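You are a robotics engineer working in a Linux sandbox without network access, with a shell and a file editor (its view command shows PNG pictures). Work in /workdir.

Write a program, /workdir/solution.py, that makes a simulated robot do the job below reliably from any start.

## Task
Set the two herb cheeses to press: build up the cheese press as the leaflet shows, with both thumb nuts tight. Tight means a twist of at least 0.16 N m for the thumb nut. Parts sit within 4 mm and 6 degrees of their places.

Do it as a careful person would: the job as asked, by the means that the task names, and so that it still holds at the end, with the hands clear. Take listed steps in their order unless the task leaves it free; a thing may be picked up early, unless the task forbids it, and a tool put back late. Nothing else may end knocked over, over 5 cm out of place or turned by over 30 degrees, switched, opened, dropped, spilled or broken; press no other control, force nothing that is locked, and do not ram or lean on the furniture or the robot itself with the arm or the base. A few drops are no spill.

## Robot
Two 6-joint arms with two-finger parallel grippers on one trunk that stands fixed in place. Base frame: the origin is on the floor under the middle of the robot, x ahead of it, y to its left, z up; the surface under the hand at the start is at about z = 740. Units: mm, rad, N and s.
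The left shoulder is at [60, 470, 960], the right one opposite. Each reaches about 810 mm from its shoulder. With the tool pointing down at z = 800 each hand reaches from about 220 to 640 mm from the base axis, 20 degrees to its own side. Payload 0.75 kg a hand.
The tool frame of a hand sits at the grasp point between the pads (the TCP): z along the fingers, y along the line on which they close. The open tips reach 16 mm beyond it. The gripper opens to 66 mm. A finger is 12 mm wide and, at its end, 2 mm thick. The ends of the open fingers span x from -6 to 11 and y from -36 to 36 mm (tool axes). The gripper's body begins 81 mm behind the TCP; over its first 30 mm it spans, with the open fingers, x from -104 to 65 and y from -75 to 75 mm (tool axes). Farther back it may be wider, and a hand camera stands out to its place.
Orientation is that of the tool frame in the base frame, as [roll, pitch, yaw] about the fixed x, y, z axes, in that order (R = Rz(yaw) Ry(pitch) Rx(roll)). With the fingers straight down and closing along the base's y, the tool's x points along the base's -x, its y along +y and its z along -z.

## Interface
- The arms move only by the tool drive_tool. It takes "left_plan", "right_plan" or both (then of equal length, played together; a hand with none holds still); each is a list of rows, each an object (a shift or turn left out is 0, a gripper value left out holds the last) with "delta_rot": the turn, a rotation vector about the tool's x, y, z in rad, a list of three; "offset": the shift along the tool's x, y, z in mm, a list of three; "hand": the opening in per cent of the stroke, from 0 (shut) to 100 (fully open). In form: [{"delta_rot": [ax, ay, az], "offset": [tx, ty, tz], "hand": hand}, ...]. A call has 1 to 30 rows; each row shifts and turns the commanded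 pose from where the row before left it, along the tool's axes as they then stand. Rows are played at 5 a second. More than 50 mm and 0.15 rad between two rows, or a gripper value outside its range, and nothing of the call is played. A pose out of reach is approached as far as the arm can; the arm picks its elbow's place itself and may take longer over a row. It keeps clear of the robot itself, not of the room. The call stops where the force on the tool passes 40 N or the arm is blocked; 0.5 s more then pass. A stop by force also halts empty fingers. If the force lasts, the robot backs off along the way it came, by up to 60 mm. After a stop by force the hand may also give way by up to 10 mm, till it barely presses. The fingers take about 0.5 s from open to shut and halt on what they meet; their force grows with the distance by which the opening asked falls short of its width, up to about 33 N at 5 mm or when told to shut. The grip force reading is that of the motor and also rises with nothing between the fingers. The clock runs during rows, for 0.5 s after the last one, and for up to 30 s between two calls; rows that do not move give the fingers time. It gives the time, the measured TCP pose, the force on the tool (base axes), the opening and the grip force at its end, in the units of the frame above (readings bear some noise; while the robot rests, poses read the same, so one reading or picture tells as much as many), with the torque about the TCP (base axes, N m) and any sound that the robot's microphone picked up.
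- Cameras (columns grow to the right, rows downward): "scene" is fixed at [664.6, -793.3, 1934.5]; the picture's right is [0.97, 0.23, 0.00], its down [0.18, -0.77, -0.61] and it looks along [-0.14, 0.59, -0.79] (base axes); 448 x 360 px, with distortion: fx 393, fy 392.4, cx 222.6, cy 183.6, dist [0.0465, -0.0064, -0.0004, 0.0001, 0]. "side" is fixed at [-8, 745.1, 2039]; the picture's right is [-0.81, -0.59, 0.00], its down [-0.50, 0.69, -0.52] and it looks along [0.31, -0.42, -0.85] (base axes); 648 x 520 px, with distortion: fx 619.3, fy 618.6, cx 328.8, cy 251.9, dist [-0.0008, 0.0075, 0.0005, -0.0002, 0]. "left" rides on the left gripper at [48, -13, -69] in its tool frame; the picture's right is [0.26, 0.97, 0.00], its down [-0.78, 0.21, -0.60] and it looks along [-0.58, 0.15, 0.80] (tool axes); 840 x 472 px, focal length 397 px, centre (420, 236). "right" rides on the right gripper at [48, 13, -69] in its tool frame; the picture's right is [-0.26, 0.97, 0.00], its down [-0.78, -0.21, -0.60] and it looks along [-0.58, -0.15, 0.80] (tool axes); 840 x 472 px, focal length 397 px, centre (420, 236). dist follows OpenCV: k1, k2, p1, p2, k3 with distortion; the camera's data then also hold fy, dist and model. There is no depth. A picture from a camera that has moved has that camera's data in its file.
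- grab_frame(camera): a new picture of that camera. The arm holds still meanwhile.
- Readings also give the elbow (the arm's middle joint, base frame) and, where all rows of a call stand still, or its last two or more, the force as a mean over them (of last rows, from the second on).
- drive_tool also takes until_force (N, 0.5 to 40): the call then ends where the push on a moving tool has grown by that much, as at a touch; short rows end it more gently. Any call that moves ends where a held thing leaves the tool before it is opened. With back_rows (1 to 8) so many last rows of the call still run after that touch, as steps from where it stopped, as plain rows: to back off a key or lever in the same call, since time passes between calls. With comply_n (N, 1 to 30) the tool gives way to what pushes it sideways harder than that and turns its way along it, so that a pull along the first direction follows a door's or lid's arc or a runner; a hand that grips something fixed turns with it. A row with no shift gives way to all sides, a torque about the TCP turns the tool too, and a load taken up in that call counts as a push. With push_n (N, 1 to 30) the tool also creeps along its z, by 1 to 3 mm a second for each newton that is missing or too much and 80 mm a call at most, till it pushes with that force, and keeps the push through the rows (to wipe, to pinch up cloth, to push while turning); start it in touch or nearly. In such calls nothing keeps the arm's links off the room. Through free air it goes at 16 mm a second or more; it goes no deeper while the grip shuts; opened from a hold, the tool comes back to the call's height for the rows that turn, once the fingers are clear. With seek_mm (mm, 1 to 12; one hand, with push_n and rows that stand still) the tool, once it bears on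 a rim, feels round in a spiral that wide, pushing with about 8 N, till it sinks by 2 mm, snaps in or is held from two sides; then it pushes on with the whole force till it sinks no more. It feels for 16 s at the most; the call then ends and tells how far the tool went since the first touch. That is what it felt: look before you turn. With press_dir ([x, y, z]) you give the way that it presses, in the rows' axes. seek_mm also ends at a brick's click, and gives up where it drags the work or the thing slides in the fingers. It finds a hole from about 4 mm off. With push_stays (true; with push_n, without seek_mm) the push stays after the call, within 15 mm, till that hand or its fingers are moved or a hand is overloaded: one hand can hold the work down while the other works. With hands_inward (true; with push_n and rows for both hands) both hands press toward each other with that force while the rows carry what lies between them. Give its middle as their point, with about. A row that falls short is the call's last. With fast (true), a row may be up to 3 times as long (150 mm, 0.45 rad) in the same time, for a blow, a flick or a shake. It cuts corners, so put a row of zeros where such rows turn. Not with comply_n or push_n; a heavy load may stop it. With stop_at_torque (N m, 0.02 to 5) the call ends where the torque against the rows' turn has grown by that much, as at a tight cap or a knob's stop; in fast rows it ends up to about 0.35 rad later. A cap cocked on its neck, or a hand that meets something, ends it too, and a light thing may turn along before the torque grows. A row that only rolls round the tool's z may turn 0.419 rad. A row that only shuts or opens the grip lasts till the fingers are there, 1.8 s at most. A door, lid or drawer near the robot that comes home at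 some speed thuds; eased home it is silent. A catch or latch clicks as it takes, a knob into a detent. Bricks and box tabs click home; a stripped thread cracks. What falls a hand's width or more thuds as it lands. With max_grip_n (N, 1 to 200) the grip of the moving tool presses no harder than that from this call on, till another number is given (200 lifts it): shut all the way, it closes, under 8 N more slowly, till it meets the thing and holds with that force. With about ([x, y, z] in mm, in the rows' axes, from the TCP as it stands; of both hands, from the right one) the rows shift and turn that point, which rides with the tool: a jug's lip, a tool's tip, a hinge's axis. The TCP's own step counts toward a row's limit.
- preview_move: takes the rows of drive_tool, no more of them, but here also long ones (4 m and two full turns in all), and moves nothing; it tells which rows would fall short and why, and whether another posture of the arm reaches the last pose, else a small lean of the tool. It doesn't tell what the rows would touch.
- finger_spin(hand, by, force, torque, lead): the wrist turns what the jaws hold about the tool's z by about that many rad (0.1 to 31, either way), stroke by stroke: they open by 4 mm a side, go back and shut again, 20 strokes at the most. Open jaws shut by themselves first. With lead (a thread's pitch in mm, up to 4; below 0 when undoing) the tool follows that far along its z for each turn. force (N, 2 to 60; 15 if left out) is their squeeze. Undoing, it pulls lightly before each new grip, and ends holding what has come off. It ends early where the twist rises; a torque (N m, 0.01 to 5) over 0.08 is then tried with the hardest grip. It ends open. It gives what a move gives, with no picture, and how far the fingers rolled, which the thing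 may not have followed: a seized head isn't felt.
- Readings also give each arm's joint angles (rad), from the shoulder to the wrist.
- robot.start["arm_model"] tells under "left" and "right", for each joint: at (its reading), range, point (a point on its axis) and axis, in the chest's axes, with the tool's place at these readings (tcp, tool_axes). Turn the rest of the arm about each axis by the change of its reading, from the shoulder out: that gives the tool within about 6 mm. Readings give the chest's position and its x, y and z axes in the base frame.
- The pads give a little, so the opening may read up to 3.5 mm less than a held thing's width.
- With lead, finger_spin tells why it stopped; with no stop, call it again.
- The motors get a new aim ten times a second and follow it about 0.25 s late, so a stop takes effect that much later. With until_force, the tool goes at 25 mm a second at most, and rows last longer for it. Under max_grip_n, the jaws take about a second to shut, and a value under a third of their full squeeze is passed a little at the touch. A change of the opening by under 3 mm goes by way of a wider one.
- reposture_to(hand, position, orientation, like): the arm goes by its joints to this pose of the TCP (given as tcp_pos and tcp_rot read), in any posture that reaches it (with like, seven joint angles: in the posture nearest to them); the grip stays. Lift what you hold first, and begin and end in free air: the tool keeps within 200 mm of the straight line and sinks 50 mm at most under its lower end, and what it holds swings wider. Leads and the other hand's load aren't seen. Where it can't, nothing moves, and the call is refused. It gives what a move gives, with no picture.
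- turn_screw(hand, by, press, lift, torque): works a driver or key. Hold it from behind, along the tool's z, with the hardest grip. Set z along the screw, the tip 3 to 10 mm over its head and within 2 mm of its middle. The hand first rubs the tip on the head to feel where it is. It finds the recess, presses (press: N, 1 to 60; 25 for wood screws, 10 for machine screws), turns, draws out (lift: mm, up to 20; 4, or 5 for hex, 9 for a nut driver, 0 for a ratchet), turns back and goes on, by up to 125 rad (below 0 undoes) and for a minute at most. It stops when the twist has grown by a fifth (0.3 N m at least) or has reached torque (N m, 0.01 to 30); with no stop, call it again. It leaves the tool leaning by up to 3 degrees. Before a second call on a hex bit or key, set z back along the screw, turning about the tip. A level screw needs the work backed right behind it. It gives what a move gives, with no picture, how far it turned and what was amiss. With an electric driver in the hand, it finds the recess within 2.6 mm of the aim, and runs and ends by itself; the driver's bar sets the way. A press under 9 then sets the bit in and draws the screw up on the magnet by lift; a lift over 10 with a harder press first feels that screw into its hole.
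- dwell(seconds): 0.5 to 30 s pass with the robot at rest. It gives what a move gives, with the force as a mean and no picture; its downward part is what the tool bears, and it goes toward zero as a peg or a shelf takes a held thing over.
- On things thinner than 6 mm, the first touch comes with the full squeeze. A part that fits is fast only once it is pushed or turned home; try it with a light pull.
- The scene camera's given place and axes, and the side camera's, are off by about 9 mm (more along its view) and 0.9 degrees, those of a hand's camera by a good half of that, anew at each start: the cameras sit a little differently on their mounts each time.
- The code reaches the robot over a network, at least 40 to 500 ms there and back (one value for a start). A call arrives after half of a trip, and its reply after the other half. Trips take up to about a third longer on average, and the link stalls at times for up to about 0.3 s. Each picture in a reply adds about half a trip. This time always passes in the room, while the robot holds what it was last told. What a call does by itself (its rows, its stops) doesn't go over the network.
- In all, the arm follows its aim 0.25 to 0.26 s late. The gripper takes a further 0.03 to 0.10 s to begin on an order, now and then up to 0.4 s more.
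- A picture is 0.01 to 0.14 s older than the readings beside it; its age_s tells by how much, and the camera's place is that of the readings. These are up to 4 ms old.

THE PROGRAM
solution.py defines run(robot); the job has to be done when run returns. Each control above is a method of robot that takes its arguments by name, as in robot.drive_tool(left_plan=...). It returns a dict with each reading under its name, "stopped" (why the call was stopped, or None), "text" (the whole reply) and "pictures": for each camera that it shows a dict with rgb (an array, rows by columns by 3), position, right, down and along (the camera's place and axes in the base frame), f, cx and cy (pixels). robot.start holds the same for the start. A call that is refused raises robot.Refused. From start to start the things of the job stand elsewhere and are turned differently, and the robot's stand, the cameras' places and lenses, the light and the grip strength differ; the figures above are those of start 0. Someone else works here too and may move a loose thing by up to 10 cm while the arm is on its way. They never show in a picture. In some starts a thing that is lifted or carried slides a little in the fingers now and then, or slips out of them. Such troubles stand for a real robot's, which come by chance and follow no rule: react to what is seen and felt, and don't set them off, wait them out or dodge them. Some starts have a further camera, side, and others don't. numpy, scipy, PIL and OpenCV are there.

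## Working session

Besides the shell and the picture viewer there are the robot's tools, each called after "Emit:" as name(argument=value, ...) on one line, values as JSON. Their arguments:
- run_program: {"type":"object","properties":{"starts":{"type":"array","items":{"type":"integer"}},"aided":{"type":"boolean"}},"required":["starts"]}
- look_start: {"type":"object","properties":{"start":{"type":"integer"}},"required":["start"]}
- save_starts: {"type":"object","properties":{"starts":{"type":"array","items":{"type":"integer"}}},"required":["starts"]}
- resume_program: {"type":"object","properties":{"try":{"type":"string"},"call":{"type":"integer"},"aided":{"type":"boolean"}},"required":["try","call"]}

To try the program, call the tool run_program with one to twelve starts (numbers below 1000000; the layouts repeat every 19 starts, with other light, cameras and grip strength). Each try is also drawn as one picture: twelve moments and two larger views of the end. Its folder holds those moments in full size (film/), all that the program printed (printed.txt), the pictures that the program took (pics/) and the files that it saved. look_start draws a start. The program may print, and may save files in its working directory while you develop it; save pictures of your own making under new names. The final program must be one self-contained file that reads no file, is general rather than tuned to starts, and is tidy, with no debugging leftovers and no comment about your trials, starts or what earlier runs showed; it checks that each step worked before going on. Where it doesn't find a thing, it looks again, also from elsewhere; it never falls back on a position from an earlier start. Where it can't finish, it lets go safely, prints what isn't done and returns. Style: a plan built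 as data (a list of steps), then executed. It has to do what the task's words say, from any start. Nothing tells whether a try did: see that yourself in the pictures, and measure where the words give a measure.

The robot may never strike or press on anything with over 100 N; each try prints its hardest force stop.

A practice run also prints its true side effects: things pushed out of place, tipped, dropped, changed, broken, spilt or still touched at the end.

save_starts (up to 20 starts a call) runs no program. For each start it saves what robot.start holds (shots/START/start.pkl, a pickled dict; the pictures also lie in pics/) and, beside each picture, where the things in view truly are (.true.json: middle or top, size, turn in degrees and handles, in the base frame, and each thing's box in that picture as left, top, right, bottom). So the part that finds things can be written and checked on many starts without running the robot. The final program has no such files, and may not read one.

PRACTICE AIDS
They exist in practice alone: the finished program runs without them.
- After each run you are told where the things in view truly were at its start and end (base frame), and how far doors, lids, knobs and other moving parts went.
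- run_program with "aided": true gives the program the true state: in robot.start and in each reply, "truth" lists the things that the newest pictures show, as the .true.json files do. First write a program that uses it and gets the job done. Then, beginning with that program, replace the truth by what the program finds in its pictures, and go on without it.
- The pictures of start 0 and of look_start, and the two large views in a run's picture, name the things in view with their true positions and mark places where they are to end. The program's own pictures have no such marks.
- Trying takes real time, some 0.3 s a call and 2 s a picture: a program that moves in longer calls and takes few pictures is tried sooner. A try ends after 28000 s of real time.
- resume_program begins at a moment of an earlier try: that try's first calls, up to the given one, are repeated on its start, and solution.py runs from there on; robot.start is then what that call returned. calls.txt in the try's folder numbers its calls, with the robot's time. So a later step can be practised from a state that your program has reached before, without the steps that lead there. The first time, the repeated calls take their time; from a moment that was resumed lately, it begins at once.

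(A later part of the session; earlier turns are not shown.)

```bash
cd /workdir/dev; cat src/d_world*
```

```text
# ---------------------------------------------------------------------------- the arms' geometry

SHOULDERS = {"left": np.array([60.0, 470.0, 960.0]), "right": np.array([60.0, -470.0, 960.0])}
MOUNTS = {"left": frame((48, -13, -69), np.radians([-31.13, -23.9, 72.39])),
          "right": frame((48, 13, -69), np.radians([-25.68, -33.25, 100.75]))}
UPPER_ARM, FOREARM, HAND = np.array([59.55, 0, 300]), 300.0, 199.7
JOINT_AXES = np.eye(3)[[2, 1, 1, 2, 1, 2]]
JOINT_SHIFTS = np.array([(0, 0, 0), (0, 0, 0), UPPER_ARM, UP * FOREARM, (0, 0, 0), (0, 0, 0)])


def joint_frames(side, joints):
    frames = [frame(SHOULDERS[side])]
    for shift, axis, angle in zip(JOINT_SHIFTS, JOINT_AXES, joints):
        frames.append(frames[-1] @ frame(shift, axis * angle))
    return frames[1:]


def forward(side, joints):
    return joint_frames(side, joints)[-1] @ rise(HAND)


def backward(side, poses):
    """The joint angles for tool poses, elbow up; a pose out of reach gets a straight arm."""
    x, y, z = (poses[..., :3, 3] - HAND * poses[..., :3, 2] - SHOULDERS[side]).T
    upper, kink = norm(UPPER_ARM), np.arctan2(UPPER_ARM[0], UPPER_ARM[2])
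    bend = np.arccos(np.clip((x * x + y * y + z * z - upper ** 2 - FOREARM ** 2) / (2 * upper * FOREARM), -1, 1))
    waist = np.arctan2(y, x)
    lean = np.arctan2(np.hypot(x, y), z) - kink - np.arctan2(FOREARM * np.sin(bend), upper + FOREARM * np.cos(bend))
    forearm = Rotation.from_euler("ZY", np.transpose([waist, lean + bend + kink])).as_matrix()
    hand = np.swapaxes(forearm, -1, -2) @ poses[..., :3, :3]
    return np.transpose([waist, lean, bend + kink, np.arctan2(hand[..., 1, 2], hand[..., 0, 2]),
                         np.arccos(np.clip(hand[..., 2, 2], -1, 1)), np.arctan2(hand[..., 2, 1], -hand[..., 2, 0])])


class Chain:
    """An arm's geometry with what is known of its errors: the offsets of its joint readings, of its
    shoulder and of its tool, and a small remainder at the tool that changes with the posture."""
    SPREAD = np.r_[np.array([2, 1, 1, 4, 2, 3.5]) * DEG,
                   [4, 4, 2], np.repeat([0.12 * DEG, 1.2, 0.25 * DEG, 0.4, 0.07 * DEG], 3)]
    SIZE, REMAINDER = len(SPREAD), slice(18, None)

    def __init__(self, side):
        self.side, self.mount, self.tint = side, MOUNTS[side], TABLE_TINT
        self.errors = np.zeros(self.SIZE)
        self.joints = self.joints_at_look = np.zeros(6)

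    def prior(self):
        """The errors' covariance: the tool may be degrees off, but its tips only some millimetres."""
        joints = backward(self.side, frame(SHOULDERS[self.side] + (520, 0, -140), (0, np.pi, 0)))
        tips = np.array([forward(self.side, joints + step)[:3, 3] for step in 1e-4 * np.eye(6)])
        slopes = np.pad((tips - forward(self.side, joints)[:3, 3]) / 1e-4, ((0, self.SIZE - 6), (0, 0)))
        return inv(np.diag(self.SPREAD ** -2.0) + slopes @ slopes.T / 3.0 ** 2)

    def misfits(self):
        """The displacements of the shoulder and of the tool."""
        tool = self.errors[12:18] + self.errors[self.REMAINDER]
        return frame(self.errors[6:9]) @ about(SHOULDERS[self.side], self.errors[9:12]), frame(tool[:3], tool[3:])

    def pose_at(self, joints):
        shoulder, tool = self.misfits()
        return shoulder @ forward(self.side, joints + self.errors[:6]) @ tool

    def pose(self):
        return self.pose_at(self.joints)

    def camera(self):
        return self.pose() @ self.mount

    def joints_for(self, pose):
        """What the joints read when the tool truly has this pose."""
        shoulder, tool = self.misfits()
        return backward(self.side, inv(shoulder) @ pose @ inv(tool)) - self.errors[:6]

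    def wrist(self, poses):
        """Where the wrist is, from the shoulder, when the tool has these poses."""
        return poses[..., :3, 3] - HAND * poses[..., :3, 2] - SHOULDERS[self.side] - self.errors[6:9]

    def slopes(self, points, gradients):
        """Pixels per unit of each error, for points that stand still in the room."""
        frames = joint_frames(self.side, self.joints + self.errors[:6])
        joints = [cross(points - at[:3, 3], gradients) @ (at[:3, :3] @ axis) for at, axis in zip(frames, JOINT_AXES)]
        pose = self.pose()
        tool = motion_slopes(points, gradients, pose[:3, 3], pose[:3, :3])
        return -np.c_[np.transpose(joints), motion_slopes(points, gradients, SHOULDERS[self.side], np.eye(3)),
                      tool, tool]

    def shift(self, step):
        self.errors = self.errors + step


def align_roughly(views):
    """Set the offsets of the arms' joints and shoulders so that the landmarks of all views fall together."""
    arms, seen = list(dict.fromkeys(arm for arm, _ in views)), []
    for arm, picture in views:
        arm.joints = picture.joints
        seen.append(landmarks(picture, arm.camera()))
    names = [(view, kind) for view, marks in enumerate(seen) for kind, _ in marks]
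    pairs = np.array([(i, j) for (i, first), (j, second) in itertools.combinations(enumerate(names), 2)
                      if first[0] != second[0] and first[1] == second[1]], int).reshape(-1, 2)

    def gaps(offsets):
        spots = []
        for arm, own in zip(arms, offsets.reshape(-1, 8)):
            arm.errors = np.pad(own, (0, Chain.SIZE - 8))
        for (arm, picture), marks in zip(views, seen):
            arm.joints = picture.joints
            camera = arm.camera()
            spots += [on_level(camera, pixel[None], TABLE + KINDS[kind].prisms[0].middle[2])[0, :2]
                      for kind, pixel in marks]
        return np.subtract(*np.reshape(spots, (-1, 2))[pairs.T]).ravel()

    information = inv(block_diag(*(arm.prior()[:8, :8] for arm in arms)))
    offsets = np.zeros(len(information))
    for scale in np.geomspace(45, 5, 14):
        now = gaps(offsets)
        slopes = np.transpose([gaps(offsets + step) - now for step in 1e-4 * np.eye(len(offsets))]) / 1e-4
        weights = np.repeat((1 + (norm(now.reshape(-1, 2), axis=1) / scale) ** 2) ** -2.0, 2) / scale ** 2
        offsets -= np.linalg.solve(information + slopes.T @ (slopes * weights[:, None]),
                                   slopes.T @ (weights * now) + information @ offsets)
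    gaps(offsets)


# ---------------------------------------------------------------------------- what is where

ON_TABLE = np.array([40, 40, 0.2, 0.15 * DEG, 0.15 * DEG, 20 * DEG])
SHIFTED = np.array([15, 15, 0, 0, 0, 10 * DEG])
SEATED = np.array([1, 1, 0.8, 0.5 * DEG, 0.5 * DEG, 1 * DEG])
IN_FINGERS = np.array([2.5, 0.4, 3.5, 0.9 * DEG, 5 * DEG, 1.5 * DEG])
PERCHED = np.array([40, 40, 5, 5 * DEG, 5 * DEG, 20 * DEG])  # a cheese may stand on the slate or on its edge
LEANING = np.array([8, 8, 8, 7 * DEG, 7 * DEG, 7 * DEG])  # a part that has dropped may lean on others

# The share of a thing's outline that was in view; the shares of that part which lay on an edge, had
# the thing's colour inside, and had another colour outside as well; and a tally of hits and misses.
Sighting = namedtuple("Sighting", "share sharp coloured distinct tally")
UNSEEN = Sighting(0, 0, 0, 0, 0)
NEAR = 680.0  # things farther from the camera are neither entered nor struck off


def pooled(sightings):
    """Several sightings as one, each weighted by its share."""
    table = np.array([UNSEEN, *sightings], float)
    totals = table.sum(0)
    return Sighting(totals[0], *(table[:, 0] @ table[:, 1:-1] / max(totals[0], 1e-9)), totals[-1])


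def overlap(kind, pose, other_kind, other_pose):
    """Whether two things of one colour would take up much the same room."""
    first, second = KINDS[kind].prisms[0], KINDS[other_kind].prisms[0]
    between = inv(pose) @ other_pose
    return KINDS[kind].colour == KINDS[other_kind].colour and min(
        first.distance(apply(between, second.middle)), second.distance(apply(inv(between), first.middle))) < 8


def turned_like(kind, pose, model):
    """Of the poses in which a part looks the same, the one whose heading is nearest to the model's."""
    angle = bearing((inv(pose) @ model)[:2, 0])
    return pose @ spin(np.pi * round(angle / np.pi) if KINDS[kind].turns else angle)


def gap_to(thing, place):
    """How far any point of a part's body is from where it would be at the place."""
    vertices, pose = KINDS[thing.kind].prisms[0].vertices, thing.pose()
    return norm(apply(pose, vertices) - apply(turned_like(thing.kind, place, pose), vertices), axis=1).max()


def height_of(kind, pose):
    """How far a thing's lowest point is above the table."""
    return min(apply(pose, prism.vertices)[:, 2].min() for prism in KINDS[kind].prisms) - TABLE


def drawing(camera, things):
    """The labels that these things would have in a picture."""
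    labels = np.zeros(SIZE[::-1], np.uint8)
    bodies = [(apply(thing.pose(), prism.vertices), KINDS[thing.kind].colour) for thing in things for prism in thing.prisms]
    for vertices, colour in sorted(bodies, key=lambda body: body[0][:, 2].min()):
        paint(labels, apply(inv(camera), vertices), LABEL[colour])
    return labels


def clear_of(camera, covered):
    """The pixels of the work area that keep a margin from the covered ones."""
    area = np.zeros(covered.shape, np.uint8)
    spots = apply(inv(camera), corners(*(np.linspace(*span, 30) for span in WORK_AREA.T), (TABLE + 10,)))
    paint(area, spots[spots[:, 2] > 30], 1)
    return (area > 0) & (cv2.dilate(covered.astype(np.uint8), np.ones((7, 7), np.uint8)) == 0)


def fill_of(kind, camera, blob):
    """A blob's size on the table, as a multiple of a kind's; nothing if it is far away."""
    ground = on_level(camera, blob, TABLE + 10)
    area = cv2.contourArea(ground[:, :2].astype(np.float32)) * (norm(ground.mean(0) - camera[:3, 3]) < NEAR)
    return area / np.prod(np.ptp(KINDS[kind].prisms[0].rim[:, :2], axis=0))


class Thing:
    """A part. Its parent is None in the room, the base once it is fitted, an arm while it is held.
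    It is sure once it has been made out from several sides; a pinned one is never struck off."""

    def __init__(self, kind):
        self.kind, self.prisms = kind, KINDS[kind].prisms
        self.local = self.parent = None
        self.sighting, self.evidence, self.sure, self.pinned = UNSEEN, 0.0, False, False

    def pose(self):
        return self.local if self.parent is None else self.parent.pose() @ self.local

    def middle(self):
        return apply(self.pose(), self.prisms[0].middle)

    def vertices(self):
        return np.vstack([prism.vertices for prism in self.prisms])

    def shift(self, step):
        self.local = nudged(self.local, step)

    def turn_half_a_lobe(self):
        self.local = self.local @ spin(np.pi / 8)

    def seen(self):
        """Whether the last picture showed it where it is thought to be."""
        return self.sighting.share > 0.04 and self.sighting.sharp > (0.35 if self.sighting.coloured > 0.6 else 0.6)


class World:
    """One Kalman filter over the arms' errors and the poses of all things, fed by their outlines."""

    def __init__(self, arms):
        self.arms, self.things = arms, []
        self.covariance = None
        self.forget()

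    def forget(self):
        self.things = []
        self.covariance = block_diag(*(arm.prior() for arm in self.arms))

    def block(self, member):
        if member in self.arms:
            start = Chain.SIZE * self.arms.index(member)
            return slice(start, start + Chain.SIZE)
        start = Chain.SIZE * len(self.arms) + 6 * self.things.index(member)
        return slice(start, start + 6)

    def drop(self, thing):
        block = self.block(thing)
        self.covariance = np.delete(np.delete(self.covariance, block, 0), block, 1)
        self.things.remove(thing)

    def put(self, thing, pose, spread, parent=None, pivot=None):
        """Enter a thing at a pose, in place of what was known of it."""
        if thing in self.things:
            self.drop(thing)
        thing.parent, thing.local = parent, pose if parent is None else inv(parent.pose()) @ pose
        self.things.append(thing)
        self.covariance = np.pad(self.covariance, (0, 6))
        self.doubt(thing, spread, pivot)

    def doubt(self, thing, spread, pivot=None):
        """Add uncertainty to a thing's pose, in its parent's axes; turns are about the pivot."""
        root = np.diag(np.array(spread, float))
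        if pivot is not None:
            root[:3, 3:] = cross(root[3:, 3:], thing.local[:3, 3] - pivot).T
        self.covariance[self.block(thing), self.block(thing)] += root @ root.T

    def loose(self, kind):
        """The things of a kind that stand about, the best attested first."""
        return sorted((thing for thing in self.things if thing.kind == kind and thing.parent is None),
                      key=lambda thing: -thing.evidence)

    def dismiss(self, colour):
        """Strike off the things of a colour that are not sure."""
        for thing in [thing for thing in self.things if KINDS[thing.kind].colour == colour and not thing.sure]:
            self.drop(thing)

    def in_view(self, camera):
        shown = []
        for thing in self.things:
            local = apply(inv(camera) @ thing.pose(), thing.vertices()[::4])
            inside = (abs(pixels_of(local) - CENTRE) < SIZE / 2).all(1) & (local[:, 2] > 10)
            if inside.any() and local[inside, 2].min() < 750:
                shown.append(thing)
        return shown

    def outlines(self, camera, picture):
        """For each thing in view: its visible edge points and normals in its own frame, their roles,
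        and the share of its outline that they make up."""
        shown, eye = self.in_view(camera), camera[:3, 3]
        bodies = [(index, thing.pose(), prism) for index, thing in enumerate(shown) for prism in thing.prisms]
        pieces, masks = [], {colour: np.zeros_like(picture.labels) for colour in COLOURS}
        for index, pose, prism in bodies:
            paint(masks[KINDS[shown[index].kind].colour], apply(inv(camera) @ pose, prism.vertices), 1)
        for number, (index, pose, prism) in enumerate(bodies):
            points, normals, outer = prism.edges(apply(inv(pose), eye))
            placed = apply(pose, points)
            pixels, across, _ = in_picture(camera, placed, normals @ pose[:3, :3].T)
            backed = lookup(masks[KINDS[shown[index].kind].colour], pixels + 4 * across)
            roles = np.where(outer, OUTER - backed, BORE) if prism.role is None else np.full(len(points), prism.role)
            pieces.append(np.c_[points, normals, placed, roles, np.tile((index, number), (len(points), 1)),
                                lookup(picture.labels, pixels) != LABEL["unseen"]][thinned(pixels, 3.5)])
        if not pieces:
            return {}
        table = np.vstack(pieces)
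        placed, roles, owners, numbers, visible = table[:, 6:9], *table[:, 9:12].T, table[:, 12] > 0
        for number, (_, pose, prism) in enumerate(bodies):
            tested = visible & (numbers != number)
            visible[tested] = ~prism.hides(apply(inv(pose), eye), apply(inv(pose), placed[tested]))
< truncated lines 307-330 >
...         if member is arm:
                slopes[own, self.block(arm)] = 0
        gains = norm(gradients, axis=1)
        leeway = np.hypot(1.2, 0.3 * gains).clip(max=3)
        windows = np.maximum(np.minimum(3 * np.sqrt(((slopes @ self.covariance) * slopes).sum(1)) + 1, window), leeway + 0.7)
        colours, wide = np.array([LABEL[KINDS[thing.kind].colour] for thing in outlines])[owners], windows > 6
        offsets, found = picture.sharp_edges(pixels, across, np.minimum(windows, 6), 1 * (roles == BORE) - (roles == LIT),
                                             np.where(roles == OUTER, colours, -1))
        if wide.any():
            offsets[wide], found[wide] = picture.colour_edges(pixels[wide], across[wide], windows[wide], colours[wide])
            found &= ~wide | (roles == OUTER)
        hits = found & (abs(offsets) < leeway)
        inside, outside = (lookup(picture.labels, pixels + sign * (leeway[:, None] + 1.3) * across) == colours
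                           for sign in (-1, 1))
        biases = np.zeros((len(points), len(outlines), 3))
        biases[np.arange(len(points)), owners] = np.c_[1.5 * (roles != BORE), across] * np.hypot(0.2, 0.08 * gains)[:, None]
        for index, (thing, outline) in enumerate(outlines.items()):
            solid, outer = (owners == index) & (roles > FAINT), (owners == index) & (roles > BORE)
            thing.sighting = UNSEEN if not outer.any() else Sighting(
                outline[3], hits[solid].mean(), inside[outer].mean(), (inside & (~outside | (roles < OUTER)))[outer].mean(),
                (hits[solid] - 0.6).sum() + (inside[outer] - 0.8).sum())
        self.dbg = owners, roles, offsets, found, gradients, points  #dbg
        return np.c_[slopes, biases.reshape(len(points), -1)][found], offsets[found]

    def fit(self, arm, picture, widest):
        """Move the estimate till the outlines lie on the picture's edges."""
        total = information = inv(self.covariance)
        moved = np.zeros(len(self.covariance))
        for thing in self.things:
            thing.sighting = UNSEEN
        for windows in ([size for size in (36, 26, 18) if size <= widest], (12, 8, 5), (3, 2, 2)):
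            outlines = self.outlines(arm.camera(), picture) if windows else {}
            for window in windows if outlines else ():
                step, total = robust_step(*self.measure(arm, picture, outlines, window), max(window / 4, 0.6),
                                          information, -information @ moved)
                moved += step
                for member in self.arms + self.things:
                    member.shift(step[self.block(member)])
        covariance = inv(total)
        self.covariance = (covariance + covariance.T) / 2

    def snapshot(self):
        return self.covariance.copy(), [arm.errors for arm in self.arms], {thing: thing.local for thing in self.things}

    def restore(self, snapshot):
        self.covariance, self.things = snapshot[0].copy(), list(snapshot[2])
        for arm, errors in zip(self.arms, snapshot[1]):
            arm.errors = errors
        for thing, local in snapshot[2].items():
            thing.local = local

    def unexplained(self, camera, picture, known):
        """The labels without the known things, and the pixels of the work area that are clear of these."""
        covered = drawing(camera, known) > 0
        return np.where(covered, np.uint8(LABEL["unseen"]), picture.labels), clear_of(camera, covered)

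    def discover(self, camera, labels, free):
        """Score, pose and kind of each thing in the free part of a picture."""
        finds = []
        for colour in COLOURS:
            for blob in blobs_of((labels == LABEL[colour]) & free):
                matches = [(*match(kind, at_rest(kind), labels, camera, blob), kind) for kind in KINDS
                           if KINDS[kind].colour == colour and 0.35 < fill_of(kind, camera, blob) < 9]
                if matches:
                    finds.append(max(matches, key=lambda found: found[0]))
        return [found for found in finds if found[0] > 0.72]

    def age(self, arm):
        """Let the remainder of the arm's error fade with the way that it has gone since it last looked."""
        kept = min(0.9, np.exp(-norm(arm.joints - arm.joints_at_look) / 0.4))
        remainder = np.arange(len(self.covariance))[self.block(arm)][Chain.REMAINDER]
        self.covariance[remainder] *= kept
        self.covariance[:, remainder] *= kept
        self.covariance[remainder, remainder] += (1 - kept ** 2) * Chain.SPREAD[Chain.REMAINDER] ** 2
        arm.errors, arm.joints_at_look = arm.errors.copy(), arm.joints
        arm.errors[Chain.REMAINDER] *= kept

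    def suspects(self, camera, distinct, sharp):
        """The loose things that were well in view in the last picture, but did not suit it that well."""
        return [thing for thing in self.things if thing.parent is None and thing.sighting.share > 0.35
                and norm(thing.pose()[:3, 3] - camera[:3, 3]) < NEAR
                and (thing.sighting.distinct < distinct and thing.sighting.sharp < sharp or thing.sighting.sharp < 0.3)]

    def second_guess(self, arm, picture, before, suspects, change, merit, widest):
        """Fit again from the state before, with a change to the suspects. Return that state with the
        change made to those things whose merit it raises, and whether there are any."""
        was = {thing: merit(thing.sighting) for thing in suspects}
        self.restore(before)
        for thing in suspects:
            change(thing)
        self.fit(arm, picture, widest)
        bettered = [thing for thing in suspects if merit(thing.sighting) > was[thing] + 0.1]
        self.restore(before)
        for thing in bettered:
            change(thing)
        return self.snapshot(), bool(bettered)

    def observe(self, arm, picture, widest=12):
        """Take in a picture: refine what is known, drop what is gone, add what is new."""
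        arm.joints = picture.joints
        self.age(arm)
        knobs = [thing for thing in self.things if thing.kind == "nut" and norm((thing.pose() - arm.camera())[:3, 3]) < 280]
        for knob in knobs:
            self.doubt(knob, np.r_[0, 0, 0, 6 * DEG * knob.local[:3, 2]])
        before = self.snapshot()
        self.fit(arm, picture, widest)
        camera = arm.camera()
        knobs = [knob for knob in knobs if knob.sighting.share > 0.2 and knob.sighting.sharp < 0.6]
        if knobs:
            before, _ = self.second_guess(arm, picture, before, knobs, Thing.turn_half_a_lobe,
                                          lambda sighting: sighting.sharp, widest)
            self.fit(arm, picture, widest)
        suspects = self.suspects(camera, 0.8, 0.7)
        if suspects:
            before, shifted = self.second_guess(arm, picture, before, suspects, lambda thing: self.doubt(thing, SHIFTED),
                                                lambda sighting: max(sighting.distinct + sighting.sharp, 1.1) / 2, 36)
            widest = 36 if shifted else widest
            self.fit(arm, picture, widest)
        doubtful = [thing for thing in self.suspects(camera, 0.65, 0.6) if not thing.pinned]
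        gone = [thing for thing in doubtful if thing.sighting.share > 0.55 and (
            thing.sighting.coloured < 0.2 or thing.evidence < 1 and thing.sighting.distinct < 0.35)]
        new = []
        labels, free = self.unexplained(camera, picture, set(self.in_view(camera)) - set(doubtful))
        for score, pose, kind in self.discover(camera, labels, free):
            rivals = [thing for thing in self.things if overlap(thing.kind, thing.pose(), kind, pose)]
            if all(thing in doubtful and (thing.kind == kind or thing.evidence < 1 or thing in gone)
                   and score_of(thing.kind, thing.pose(), labels, camera) < score - 0.1 for thing in rivals):
                gone += [thing for thing in rivals if thing not in gone]
                new.append((kind, pose))
        if gone or new:
            self.restore(before)
            for thing in gone:
                self.drop(thing)
            for kind, pose in new:
                self.put(Thing(kind), pose, PERCHED if kind == "cheese" else ON_TABLE)
            self.fit(arm, picture, max(widest, 18))
        picture.camera = arm.camera()
        for thing in self.things:
            thing.evidence += thing.sighting.share * (thing.sighting.sharp + thing.sighting.distinct - 1)
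        for kind in KINDS:
            for better, worse in itertools.combinations(self.loose(kind), 2):
                if worse in self.things and not worse.pinned and overlap(kind, better.pose(), kind, worse.pose()):
                    self.drop(worse)

    def follow_slide(self, arm, picture, thing, looseness):
        """Allow for a held thing having slid in the fingers, and far if it does not suit the picture
        otherwise. One that hardly shows is left where it is."""
        before, trials = self.snapshot(), []
        for depth, spread in ((0, looseness), (0, 3), (5, 1), (10, 1), (15, 1)):
            thing.local = frame(-depth * arm.pose()[2, :3]) @ thing.local
            self.doubt(thing, IN_FINGERS * spread, FINGERTIP)
            start = self.snapshot()
            self.fit(arm, picture, 36)
            self.restore(before)
            if not trials and thing.sighting.share < 0.075:
                return
            trials.append((thing.seen() * thing.sighting.sharp + 0.15 * (not trials), start))
            if trials[0][0] > 0.7:
                break
        self.restore(max(trials, key=lambda trial: trial[0])[1])

    def review(self, views, thing, widest):
        """Fit earlier pictures again, and pool the sightings of one thing in them."""
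        postures, sightings = [arm.joints for arm in self.arms], []
        for arm, picture in views:
            arm.joints = picture.joints
            self.age(arm)
            self.fit(arm, picture, widest)
            sightings.append(thing.sighting)
        for arm, joints in zip(self.arms, postures):
            arm.joints = joints
        thing.sighting = pooled(sightings)

    def is_new(self, kind, pose):
        return not any(overlap(kind, pose, thing.kind, thing.pose()) for thing in self.things
                       if thing.kind == kind or thing.parent is None and not thing.pinned)

    def guesses(self, kind, picture, hints=()):
        """Scores and poses of a missing part that may lie any way up, even on other things: where a
        picture shows its colour unexpectedly, and around the hinted poses."""
        self.dismiss(KINDS[kind].colour)
        camera, colour = picture.camera, LABEL[KINDS[kind].colour]
        stray = (picture.labels == colour) & clear_of(camera, drawing(camera, self.in_view(camera)) == colour)
        blobs = [(blob, level) for blob in blobs_of(stray) if 0.12 < fill_of(kind, camera, blob) < 9 for level in (0, 18)]
        blobs += [(pixels_of(apply(inv(camera) @ hint, 1.5 * KINDS[kind].prisms[0].rim)), hint[2, 3] - TABLE)
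                  for hint in hints]
        found = [match(kind, rise(level) @ at_rest(kind, fall), picture.labels, camera, blob, picture.edge_distances)
                 for blob, level in blobs for fall in (0, *FALLS.get(kind, ()))]
        return [guess for guess in found if guess[0] > 0.5 and self.is_new(kind, guess[1])]

    def depth_of(self, points):
        """How far the points lie inside of the table or of the press's base."""
        base = self.loose("base")[0]
        local, plate = apply(inv(base.pose()), points), base.prisms[0]
        return np.maximum(-local[..., 2], np.minimum(plate.high - local[..., 2], (
            plate.rim[:, :2].max(0) - abs(local[..., :2])).min(-1)))

    def home_in(self, thing, pictures):
        """Move a thing to the pose nearby in which it suits all pictures at once, by a narrowing random search."""
        random, covariance, colour = np.random.default_rng(0), np.diag(LEANING ** 2), KINDS[thing.kind].colour
        for slack in np.geomspace(6, 1.3, 4):
            outlines = [(picture, outline) for picture in pictures
                        if (outline := self.outlines(picture.camera, picture).get(thing))]
            for _ in range(3 if outlines else 0):
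                pose, middle = thing.pose(), thing.middle()
                steps, merits = random.multivariate_normal(np.zeros(6), covariance, 500), []
                motions = np.tile(np.eye(4), (len(steps), 1, 1))
                motions[:, :3, :3] = Rotation.from_rotvec(steps[:, 3:]).as_matrix()
                motions[:, :3, 3] = steps[:, :3] + middle - motions[:, :3, :3] @ middle
                for picture, (points, normals, roles, _) in outlines:
                    across = in_picture(picture.camera, apply(pose, points), normals @ pose[:3, :3].T)[1]
                    pixels = pixels_of(apply(inv(picture.camera) @ motions @ pose, points))
                    merits.append(nearness(picture.edge_distances, pixels, across, slack)
                                  + (roles > BORE) * contrast(picture.labels, colour, pixels, across, slack + 1))
                sunk = self.depth_of(apply(motions @ pose, thing.vertices()[::3])).max(1)
                best = steps[np.argsort(0.03 * np.maximum(sunk, 1) - np.hstack(merits).mean(1))[:30]]
                thing.local = frame(best.mean(0)[:3]) @ about(middle, best.mean(0)[3:]) @ pose
                covariance = 0.85 * np.cov(best.T) + 0.3 * covariance

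    def locate(self, kind, views, hints=()):
        """A missing part in the pose that suits some pictures best, not yet entered; None if no pose does."""
        pictures, poses = [picture for _, picture in views], list(hints)
        guesses = [guess for picture in pictures for guess in self.guesses(kind, picture, hints)]
        for _, pose in sorted(guesses, key=lambda guess: -guess[0]):
            if all(norm((pose - other)[:3, 3]) > 15 or norm((pose - other)[:3, 2]) > 0.4 for other in poses):
                poses.append(pose)
        start, found = self.snapshot(), []
        for pose in poses[:len(hints) + 8]:
            thing = Thing(kind)
            self.put(thing, pose, SEATED)
            self.home_in(thing, pictures)
            if gap_to(thing, settled(kind, thing.pose())) < 2.5:
                thing.local = settled(kind, thing.pose())
            self.review(views, thing, 12)
            trace("guess", start=pose[:3, 3], at=thing.middle(), axis=thing.pose()[:3, 2], sighting=thing.sighting)  #dbg
            self.restore(start)
            share, sharp, _, distinct, _ = thing.sighting
            plausible = self.depth_of(apply(thing.pose(), thing.vertices())).max() < 3 and self.is_new(kind, thing.pose())
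            if plausible and share > 0.8 and sharp > 0.45 and distinct > 0.55:
                found.append(thing)
        return max(found, key=lambda thing: thing.sighting.tally, default=None)
```

```bash
cd /workdir/dev; sed -n 300,335p src/d_world.py; cat src/e_planning*
```

```text
        if not pieces:
            return {}
        table = np.vstack(pieces)
        placed, roles, owners, numbers, visible = table[:, 6:9], *table[:, 9:12].T, table[:, 12] > 0
        for number, (_, pose, prism) in enumerate(bodies):
            tested = visible & (numbers != number)
            visible[tested] = ~prism.hides(apply(inv(pose), eye), apply(inv(pose), placed[tested]))
        outlines = {}
        for index, thing in enumerate(shown):
            own = visible & (owners == index)
            if (own & (roles > FAINT)).sum() > 5 or own.sum() > 20:
                share = visible[(owners == index) & (roles > FAINT)].mean()
                outlines[thing] = table[own, :3], table[own, 3:6], roles[own], share
        return outlines

    def measure(self, arm, picture, outlines, window):
        """How far the picture's edges lie from the outlines, and how that changes with the state."""
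        owners = np.repeat(np.arange(len(outlines)), [len(outline[2]) for outline in outlines.values()])
        poses = np.array([thing.pose() for thing in outlines])[owners]
        points, normals, roles = (np.concatenate(column) for column in list(zip(*outlines.values()))[:3])
        points = np.einsum("nij,nj->ni", poses[:, :3, :3], points) + poses[:, :3, 3]
        pixels, across, gradients = in_picture(arm.camera(), points, np.einsum("nij,nj->ni", poses[:, :3, :3], normals))
        slopes = np.zeros((len(points), len(self.covariance)))
        slopes[:, self.block(arm)] = arm.slopes(points, gradients)
        for index, member in enumerate(outlines):
            own = owners == index
            while isinstance(member, Thing):
                axes = np.eye(3) if member.parent is None else member.parent.pose()[:3, :3]
                slopes[own, self.block(member)] = motion_slopes(points[own], gradients[own], member.pose()[:3, 3], axes)
                member = member.parent
            if member is arm:
                slopes[own, self.block(arm)] = 0
        gains = norm(gradients, axis=1)
        leeway = np.hypot(1.2, 0.3 * gains).clip(max=3)
        windows = np.maximum(np.minimum(3 * np.sqrt(((slopes @ self.covariance) * slopes).sum(1)) + 1, window), leeway + 0.7)
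        colours, wide = np.array([LABEL[KINDS[thing.kind].colour] for thing in outlines])[owners], windows > 6


# ---------------------------------------------------------------------------- room to move

CELL, MAP_CORNER, MAP_SHAPE = 2.0, np.array([0.0, -900.0]), (480, 900)
FINGERTIP = np.array([3.0, 0.0, 13.0])  # the point that the fingertips pinch
HAND_PIECES = [corners((-24, 22), (-75, 75), (-81, -111)), corners((20, 65), (-32, 32), (-58, -95)),
               corners((-104, -20), (-24, 24), (-98, -135)), corners((-40, 45), (-50, 50), (-111, -225))]


def skin(points, spacing):
    """Points all over the convex hull of the given ones."""
    faces = []
    for a, b, c in points[ConvexHull(points).simplices]:
        count = int(max(norm(b - a), norm(c - a), norm(c - b)) / spacing) + 1
        i, j = np.triu_indices(count + 1)
        faces.append(a + np.outer(i, b - a) / count + np.outer(count - j, c - a) / count)
    faces = np.vstack(faces)
    return np.vstack([points, faces[np.unique(np.rint(faces / spacing), axis=0, return_index=True)[1]]])


@functools.lru_cache(None)
def hand_skin(opening):
    return np.vstack([skin(piece, 4) for piece in finger_pieces(opening)] + [skin(piece, 7) for piece in HAND_PIECES])


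def forearm_skin(arm, pose):
    """Points on the underside of the forearm when the tool has this pose."""
    elbow, wrist = (at[:3, 3] for at in joint_frames(arm.side, arm.joints_for(pose))[2:4])
    breadth = np.outer(np.linspace(-45, 45, 12), unit(cross(wrist - elbow, UP))) - 45 * UP
    return (np.linspace(elbow, wrist, 36)[:, None] + breadth).reshape(-1, 3)


def cells_of(points):
    cells = np.rint((points[..., :2] - MAP_CORNER) / CELL).astype(np.int32)
    return np.clip(cells, 0, np.subtract(MAP_SHAPE, 1))


def disc(radius):
    return cv2.getStructuringElement(cv2.MORPH_ELLIPSE, (2 * round(radius / CELL) + 1,) * 2)


class Clutter:
    """Where the bare table has been seen, and where something that is no part, such as the leaflet."""
    SPOTS = corners(*(corner + CELL * np.arange(0, size, 2) for corner, size in zip(MAP_CORNER, MAP_SHAPE)), (TABLE,))

    def __init__(self):
        self.bare, self.foreign = np.zeros((2, len(self.SPOTS)), bool)

    def add(self, world, camera, picture):
        labels, free = world.unexplained(camera, picture, world.things)
        local = apply(inv(camera), self.SPOTS)
        near = np.flatnonzero((local[:, 2] > 30) & (norm(local, axis=1) < 900))
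        pixels = pixels_of(local[near])
        self.bare[near] |= lookup(labels, pixels) == LABEL["table"]
        self.foreign[near] |= lookup(free & (labels != LABEL["unseen"]), pixels)
        unknown = np.flatnonzero(self.foreign & ~self.bare)
        for thing in world.things:
            if thing.parent is None and thing.seen():
                spots = unknown[norm(self.SPOTS[unknown] - thing.pose()[:3, 3], axis=1) < thing.prisms[0].radius + 30]
                self.foreign[spots] = thing.prisms[0].distance(apply(inv(thing.pose()), self.SPOTS[spots])) > 15

    def as_map(self, flags):
        return flags.reshape(MAP_SHAPE[0] // 2, -1).repeat(2, 0).repeat(2, 1).astype(np.uint8)

    def heights(self):
        """A small unknown patch counts as a stray part, a large one as the leaflet, which leans back."""
        unknown = cv2.morphologyEx(self.as_map(self.foreign & ~self.bare), cv2.MORPH_OPEN, disc(8))
        unknown[:cells_of(WORK_AREA[0] + 40)[0]] = unknown[:, self.as_map(self.bare).sum(0) * CELL < 200] = 0
        _, patches, stats, _ = cv2.connectedComponentsWithStats(unknown)
        large = stats[:, cv2.CC_STAT_AREA] * CELL ** 2 > 9000
        slope = np.minimum(20 + 2.6 * CELL * np.cumsum(unknown, 0), 270)
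        heights = (unknown * np.where(large[patches], slope, 50)).astype(np.float32)
        heights[:cells_of(WORK_AREA[0] - 10)[0]] = 110  # the slab that carries the arms
        return heights


class Terrain:
    """The height of everything on the table, grown by several margins."""
    MARGINS = (2, 4, 6, 10, 16, 24)

    def __init__(self, things, heights):
        for thing in things:
            pose = thing.pose()
            for prism in thing.prisms:
                layer, outline = np.zeros_like(heights), apply(pose, prism.vertices)
                cv2.fillConvexPoly(layer, cv2.convexHull(cells_of(outline)[:, ::-1].copy()), outline[:, 2].max() - TABLE)
                if prism.cavity and tilt_of(pose) < 10 * DEG:
                    floor = apply(pose, prism.cavity.rim + UP * prism.cavity.low)
                    cv2.fillPoly(layer, [cells_of(floor)[:, ::-1].copy()], floor[:, 2].max() - TABLE)
                np.maximum(heights, layer, out=heights)
        self.taken = heights > 0
        self.grown = np.stack([TABLE + cv2.dilate(np.where(self.taken, heights + margin, np.float32(-3)), disc(margin))
                               for margin in self.MARGINS], -1)

    def shortfalls(self, points):
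        """For each margin, how far the points would have to rise to keep it."""
        rows, columns = cells_of(points).T
        return (self.grown[rows, columns] - points[:, 2:]).max(0)

    def clearance(self, points):
        return max((margin for margin, lack in zip(self.MARGINS, self.shortfalls(points)) if lack <= 0), default=0)


# ---------------------------------------------------------------------------- choosing grasps and ways

LONGEST_REACH = 600.0  # from the shoulder to the wrist
JOINT_RANGES = np.array([[-2.0, -1.5, 0.3, -2.6, 0.15, -2.95], [2.0, 1.205, 2.8, 2.6, 2.1, 2.95]])
TILTS = np.array([0, 12, -12, 22, -22, 31, -31, 38, -38, 44, -44, 49, -49, 54]) * DEG

# A grip: the pinched point in the part's frame, the heading at which the jaws close across it,
# the width between the jaws, a cost, and whether it comes from the side, for a part that has fallen over.
Grip = namedtuple("Grip", "point heading width cost lying", defaults=(0, False))


def sidewise(height, width):
    return [Grip((0, 0, height), heading, width, 0, True) for heading in (0, np.pi)]


def endwise(raised, length):
    return [Grip((-raised, 0, length / 2), heading, length, 6, True) for heading in (-np.pi / 2, np.pi / 2)]


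GRIPS = {
    "tray": [Grip((0, 43.5, 10), heading, 3) for heading in (0, np.pi)]
    + [Grip((83.5, 0, 10), heading, 3, 6) for heading in (-np.pi / 2, np.pi / 2)],
    "grid": [Grip((0, 0, height), heading, width, cost + extra) for height, cost in ((19, 0), (26, 3))
             for heading, width, extra in ((np.pi / 2, 8, 0), (0, 30, 3))],
    "mould": [Grip((0, 0, 39), 0, 60), Grip((0, 0, 48), 0, 60, 3), *sidewise(39, 60), *endwise(17, 60)],
    "cheese": [Grip((0, 0, 33), 0, 51), Grip((0, 0, 38), 0, 51, 3), *sidewise(32, 51), *endwise(6, 46)],
    "follower": [Grip((0, 0, 23), 0, 26), Grip((0, 0, 31), 0, 26, 3), *sidewise(25, 26)],
    "bar": [Grip((along, 0, 6), 0, 32, (along / 20) ** 2) for along in (0, -20, 20, -40, 40, -60, 60)],
    "spring": [Grip((0, 0, 14), 0, 17.4), Grip((0, 0, 25), 0, 17.4, 3), *sidewise(20, 17.4), *endwise(0, 36)],
    "washer": [Grip((0, 0, 0), 0, 24)],
    "nut": [Grip((0, 0, 10), 0, 31), *sidewise(11, 31), *endwise(4, 18)],
}
# Turns in degrees by which the hand may come askew to a far part, which yields as the jaws shut.
SQUARE = (0, 0, 0)
SLANTS = {"grid": [(0, 0, turn) for turn in (-20, -10, 10, 20)],
          "bar": [(roll, 0, turn) for roll in (-16, -9, 9, 16) for turn in (-12, 0, 12)]}

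PICK_HOVER = 55.0
STROKE_STEP = 7.5 * DEG
KNOB, PAD = np.array([0, 0, 12.0]), np.array([1.5, 0, 12])  # the points of nut and tool that meet for turning

Way = namedtuple("Way", "arm grip tilt")
# A hold at some pose: the turn that is applied to the symmetric part, and the hand's slant.
Hold = namedtuple("Hold", "cost turn slant")
# A transfer: the tool's pose on the part as it lies, and on the part once that is held; the part's pose at the end.
Transfer = namedtuple("Transfer", "cost arm grip tilt slant approach grasp goal")


def pointing(heading, tilt):
    """The tool's turn with its fingers down, tilted towards the heading; its camera is at the rear."""
    return spin(heading) @ frame(turn=(0, np.pi - tilt, 0))


@functools.lru_cache(None)
def grasp_of(grip, tilt, slant=SQUARE):
    """The tool's pose in the part's frame, with the fingertips just above the part's underside at least."""
    if grip.lying:
        return frame(grip.point, (0, -np.pi / 2, 0)) @ pointing(grip.heading, tilt) @ frame(-FINGERTIP)
    grasp = frame(grip.point, np.radians(slant)) @ pointing(grip.heading, tilt) @ frame(-FINGERTIP)
    lowest = apply(grasp, np.vstack(finger_pieces(grip.width)))[:, 2].min()
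    return rise(max(0.0, (0.0 if slant[0] else 1.2) - lowest)) @ grasp


def gape(width):
    """The opening with which the fingers come down around a part and leave it."""
    return min(66, round(width) + 12)


def symmetries(kind, pose):
    """The turns that leave a part looking the same; if it lies on its side, those that keep the jaws level."""
    if abs(pose[2, 2]) > 0.7:
        count = KINDS[kind].turns or 24
        return np.array([spin(2 * np.pi * number / count) for number in range(count)])
    flips = [about(KINDS[kind].prisms[0].middle, (0, angle, 0)) for angle in (0, np.pi)[:1 + (kind in REVERSIBLE)]]
    return np.array([spin(bearing(-pose[2])) @ flip @ spin(angle) for flip in flips for angle in (0, np.pi)])


def roomy_gape(width, pose, terrain):
    """As wide an opening as the things around leave room for; a hand that leans to one jaw keeps it narrow."""
    wider = [min(66, gape(width) + more) for more in (16, 8) if abs(pose[2, 1]) < 0.1]
    return next((opening for opening in wider if terrain.clearance(apply(pose, hand_skin(opening))) >= 6), gape(width))


def within_reach(arm, pose, extra=-2):
    """The pose, drawn in towards the shoulder as far as need be."""
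    wrist = arm.wrist(pose)
    excess = norm(wrist[:2]) - np.sqrt(max((LONGEST_REACH + extra) ** 2 - wrist[2] ** 2, 0))
    return frame(-max(excess, 0) * unit(wrist * (1, 1, 0))) @ pose


def strain(arm, poses):
    """How awkward these poses are for the arm; infinite where they are out of its range."""
    joints = arm.joints_for(poses)
    stretch = norm(arm.wrist(poses), axis=-1)
    allowed = ((joints > JOINT_RANGES[0]) & (joints < JOINT_RANGES[1])).all(-1) & (stretch < LONGEST_REACH)
    near_limits = np.maximum([(stretch - 560) / 18, (joints[..., 1] - 1.1) / 0.04, (0.4 - joints[..., 4]) / 0.1], 0)
    return np.where(allowed, (near_limits ** 2).sum(0) + joints ** 2 @ (0, 0, 0, 2, 0, 0.05), np.inf)


def crowding(arm, pose, opening, terrain):
    """How close the arm comes to things at this pose and on its way down to it; infinite if it touches."""
    points = apply(pose, hand_skin(opening))
    clearance = min(terrain.clearance(points), points[hand_skin(opening)[:, 2] < -30, 2].min() - TABLE - 4)
    if clearance >= 2:
        clearance = min(clearance, 0.6 * terrain.clearance(forearm_skin(arm, pose)))
    for lifted in (rise(height) @ pose for height in (70, 130, 190)):
        if clearance >= 2 and norm(arm.wrist(lifted)) > LONGEST_REACH:
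            clearance = min(clearance, terrain.clearance(apply(within_reach(arm, lifted), hand_skin(opening))))
    return 16 / clearance if clearance >= 2 else np.inf


def ways_for(arms, kind, fallen=False):
    return [Way(*way) for way in itertools.product(arms, GRIPS[kind], TILTS) if fallen or not way[1].lying]


def easiest(arm, tools, hover, opening, terrain, costs=0):
    """The cost and the number of the easiest of some tool poses, each reached from above."""
    strains = costs + strain(arm, np.vstack([tools, rise(hover) @ tools])).reshape(2, -1).max(0)
    strains += 0.5 * (np.arccos(np.clip(-tools[:, 2, 2], -1, 1)) / (20 * DEG)) ** 2
    strains[(tools[:, 2, :3] @ np.vstack(HAND_PIECES).T).min(1) + tools[:, 2, 3] < TABLE] = np.inf
    best = (np.inf, 0)
    for number in np.argsort(strains):
        if strains[number] + 1 >= best[0]:
            break
        best = min(best, (strains[number] + crowding(arm, tools[number], opening, terrain), number))
    return best


def holds(ways, kind, pose, hover, terrain, slants=()):
    """The easiest hold for each way in which a part can be held at this pose."""
    rim = KINDS[kind].prisms[0].rim + 4 * UP
    choices = list(itertools.product(symmetries(kind, pose), [SQUARE] + [
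        slant for slant in slants if terrain.clearance(apply(pose @ spin(slant[2] * DEG), rim))]))
    found = {}
    for way in ways:
        tools = np.array([pose @ turn @ grasp_of(way.grip, way.tilt, slant) for turn, slant in choices])
        cost, number = easiest(way.arm, tools, hover, gape(way.grip.width), terrain,
                               norm([slant for _, slant in choices], axis=1) * 0.8)
        if cost < np.inf:
            found[way] = Hold(cost, *choices[number])
    return found


def drawbacks(way):
    """The cost of a way to hold a part: of the grip, and of having the part on the camera's blind side."""
    aside = inv(grasp_of(way.grip, way.tilt))[1, 3] * np.sign(MOUNTS[way.arm.side][1, 3])
    return way.grip.cost + 5 * (aside > 20)


def transfer_between(starts, ends, goal):
    """The easiest transfer, given the holds at its start and at its end; None if they share no way."""
    transfers = [Transfer(start.cost + ends[way].cost + drawbacks(way), *way, start.slant,
                          start.turn @ grasp_of(way.grip, way.tilt, start.slant), grasp_of(way.grip, way.tilt),
                          goal @ ends[way].turn)
                 for way, start in starts.items() if way in ends]
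    return min(transfers, key=lambda transfer: transfer.cost, default=None)


def longest_stroke(arms, pose, terrain):
    """The arm that can turn a nut at this pose the farthest in one go, and the tool's poses on the nut."""
    count, strokes = round(2 * np.pi / STROKE_STEP), []
    for arm, tilt in itertools.product(arms, TILTS):
        grasps = np.array([frame(KNOB) @ pointing(-number * STROKE_STEP, tilt) @ frame(-PAD) for number in range(count)])
        tools = pose @ grasps
        usable = np.isfinite(strain(arm, tools)) & np.isfinite(strain(arm, rise(-12) @ tools))
        usable &= np.r_[abs(np.diff(arm.joints_for(tools), axis=0)).max(1) < 0.5, True]
        for number in np.flatnonzero(usable):
            usable[number] = crowding(arm, rise(-12) @ tools[number], 50, terrain) < 3
        order = np.roll(np.arange(count), -usable.argmin())
        run = max(np.split(order, np.flatnonzero(~usable[order])), key=len)[1:]
        strokes.append((len(run) * np.cos(tilt) ** 2, len(strokes), arm, grasps[run]))
    return max(strokes)[2:]


def free_places(kind, fallen, terrain, clutter, near):
    """Poses in which a part can stand clear of everything else, the nearest to a point first; after
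    these, for a fallen part, the poses in which it can lie."""
    room = cv2.morphologyEx(clutter.as_map(clutter.bare), cv2.MORPH_CLOSE, disc(30)) & ~terrain.taken
    room = cv2.distanceTransform(room, cv2.DIST_L2, 5) * CELL
    spots = corners(np.arange(260, 640, 30), np.arange(-600, 601, 30), (0,))
    for fall in (0, FALLS[kind][0]) if fallen else (0,):
        rest, places = at_rest(kind, fall), []
        footprint = np.vstack([apply(rest, KINDS[kind].prisms[0].vertices) * share for share in (1, 0.5, 0)])
        for spot, heading in itertools.product(spots, range(12 if fall else 6 if KINDS[kind].turns else 1)):
            pose = frame(spot, (0, 0, heading * np.pi / 6))
            space = room[tuple(cells_of(apply(pose, footprint)).T)].min()
            if space > 14:
                places.append((norm(spot[:2] - near[:2]) - 4 * min(space, 45), len(places), pose @ rest))
        yield from (pose for _, _, pose in sorted(places))


def vantages(arms, spot, distance, terrain, last=None, slope=0.0):
    """Arms and tool poses from which the hand camera sees a spot, each from another side than the last.
    The slope is the wanted angle between the view and the vertical."""
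    options = []
    for arm, heading, tilt in itertools.product(arms, np.arange(16) * np.pi / 8, np.radians([-25, -10, 5, 20, 35])):
        camera = pointing(heading, tilt) @ arm.mount
        ray = unit(rays_of(camera, np.array([[CENTRE[0], 125]]))[0])
        pose = frame(spot - distance * ray - camera[:3, 3]) @ pointing(heading, tilt)
        cost = strain(arm, pose) + ((np.arccos(-ray[2]) - slope) / (25 * DEG)) ** 2
        if cost < 12 and terrain.clearance(np.vstack([apply(pose, hand_skin(66)), forearm_skin(arm, pose)])) > 20:
            options.append([cost, arm, pose])
    pose = last and last.pose()
    while options:
        for option in options if last else ():
            option[0] += 3 * (option[1] is not last) + 8 * max(0, option[2][:3, 1] @ pose[:3, 1])
        _, last, pose = options.pop(int(np.argmin([option[0] for option in options])))
        yield last, pose


def route(arm, goal, terrain, load):
    """Tool poses that lead to the goal: straight up, across as low as is safe, and straight down.
    The load is a set of points that ride with the tool."""
    start, end = arm.joints, arm.joints_for(goal)
    count = 2 + int(max(abs(end - start) / (0.05, 0.06, 0.08, 0.12, 0.1, 0.13)))
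    poses = [arm.pose_at(joints) for joints in np.linspace(start, end, count)]
    body = np.vstack([hand_skin(66), hand_skin(20), load])

    def lifted(pose, level):
        return within_reach(arm, rise(level - pose[2, 3]) @ pose)

    levels = np.array([pose[2, 3] for pose in poses])
    for _ in range(3):
        for number, pose in enumerate(lifted(*pair) for pair in zip(poses, levels)):
            points = np.vstack([apply(pose, body), forearm_skin(arm, pose)])
            levels[number] += max(0, terrain.shortfalls(points)[-1] + 12, TABLE + 90 - points[:, 2].min())
        levels = np.minimum(np.maximum.accumulate(levels), np.maximum.accumulate(levels[::-1])[::-1])
        levels = np.maximum(levels, np.maximum(np.r_[levels[1:], 0], np.r_[0, levels[:-1]]) - 10)

    def leg(pose, level):
        return [lifted(pose, height) for height in np.linspace(pose[2, 3], level, 2 + int(abs(level - pose[2, 3]) / 30))]

    across = [lifted(*pair) for pair in zip(poses, levels)]
    return leg(poses[0], levels[0]) + across[:1] + across + across[-1:] + leg(goal, levels[-1])[:0:-1] + [goal]
```

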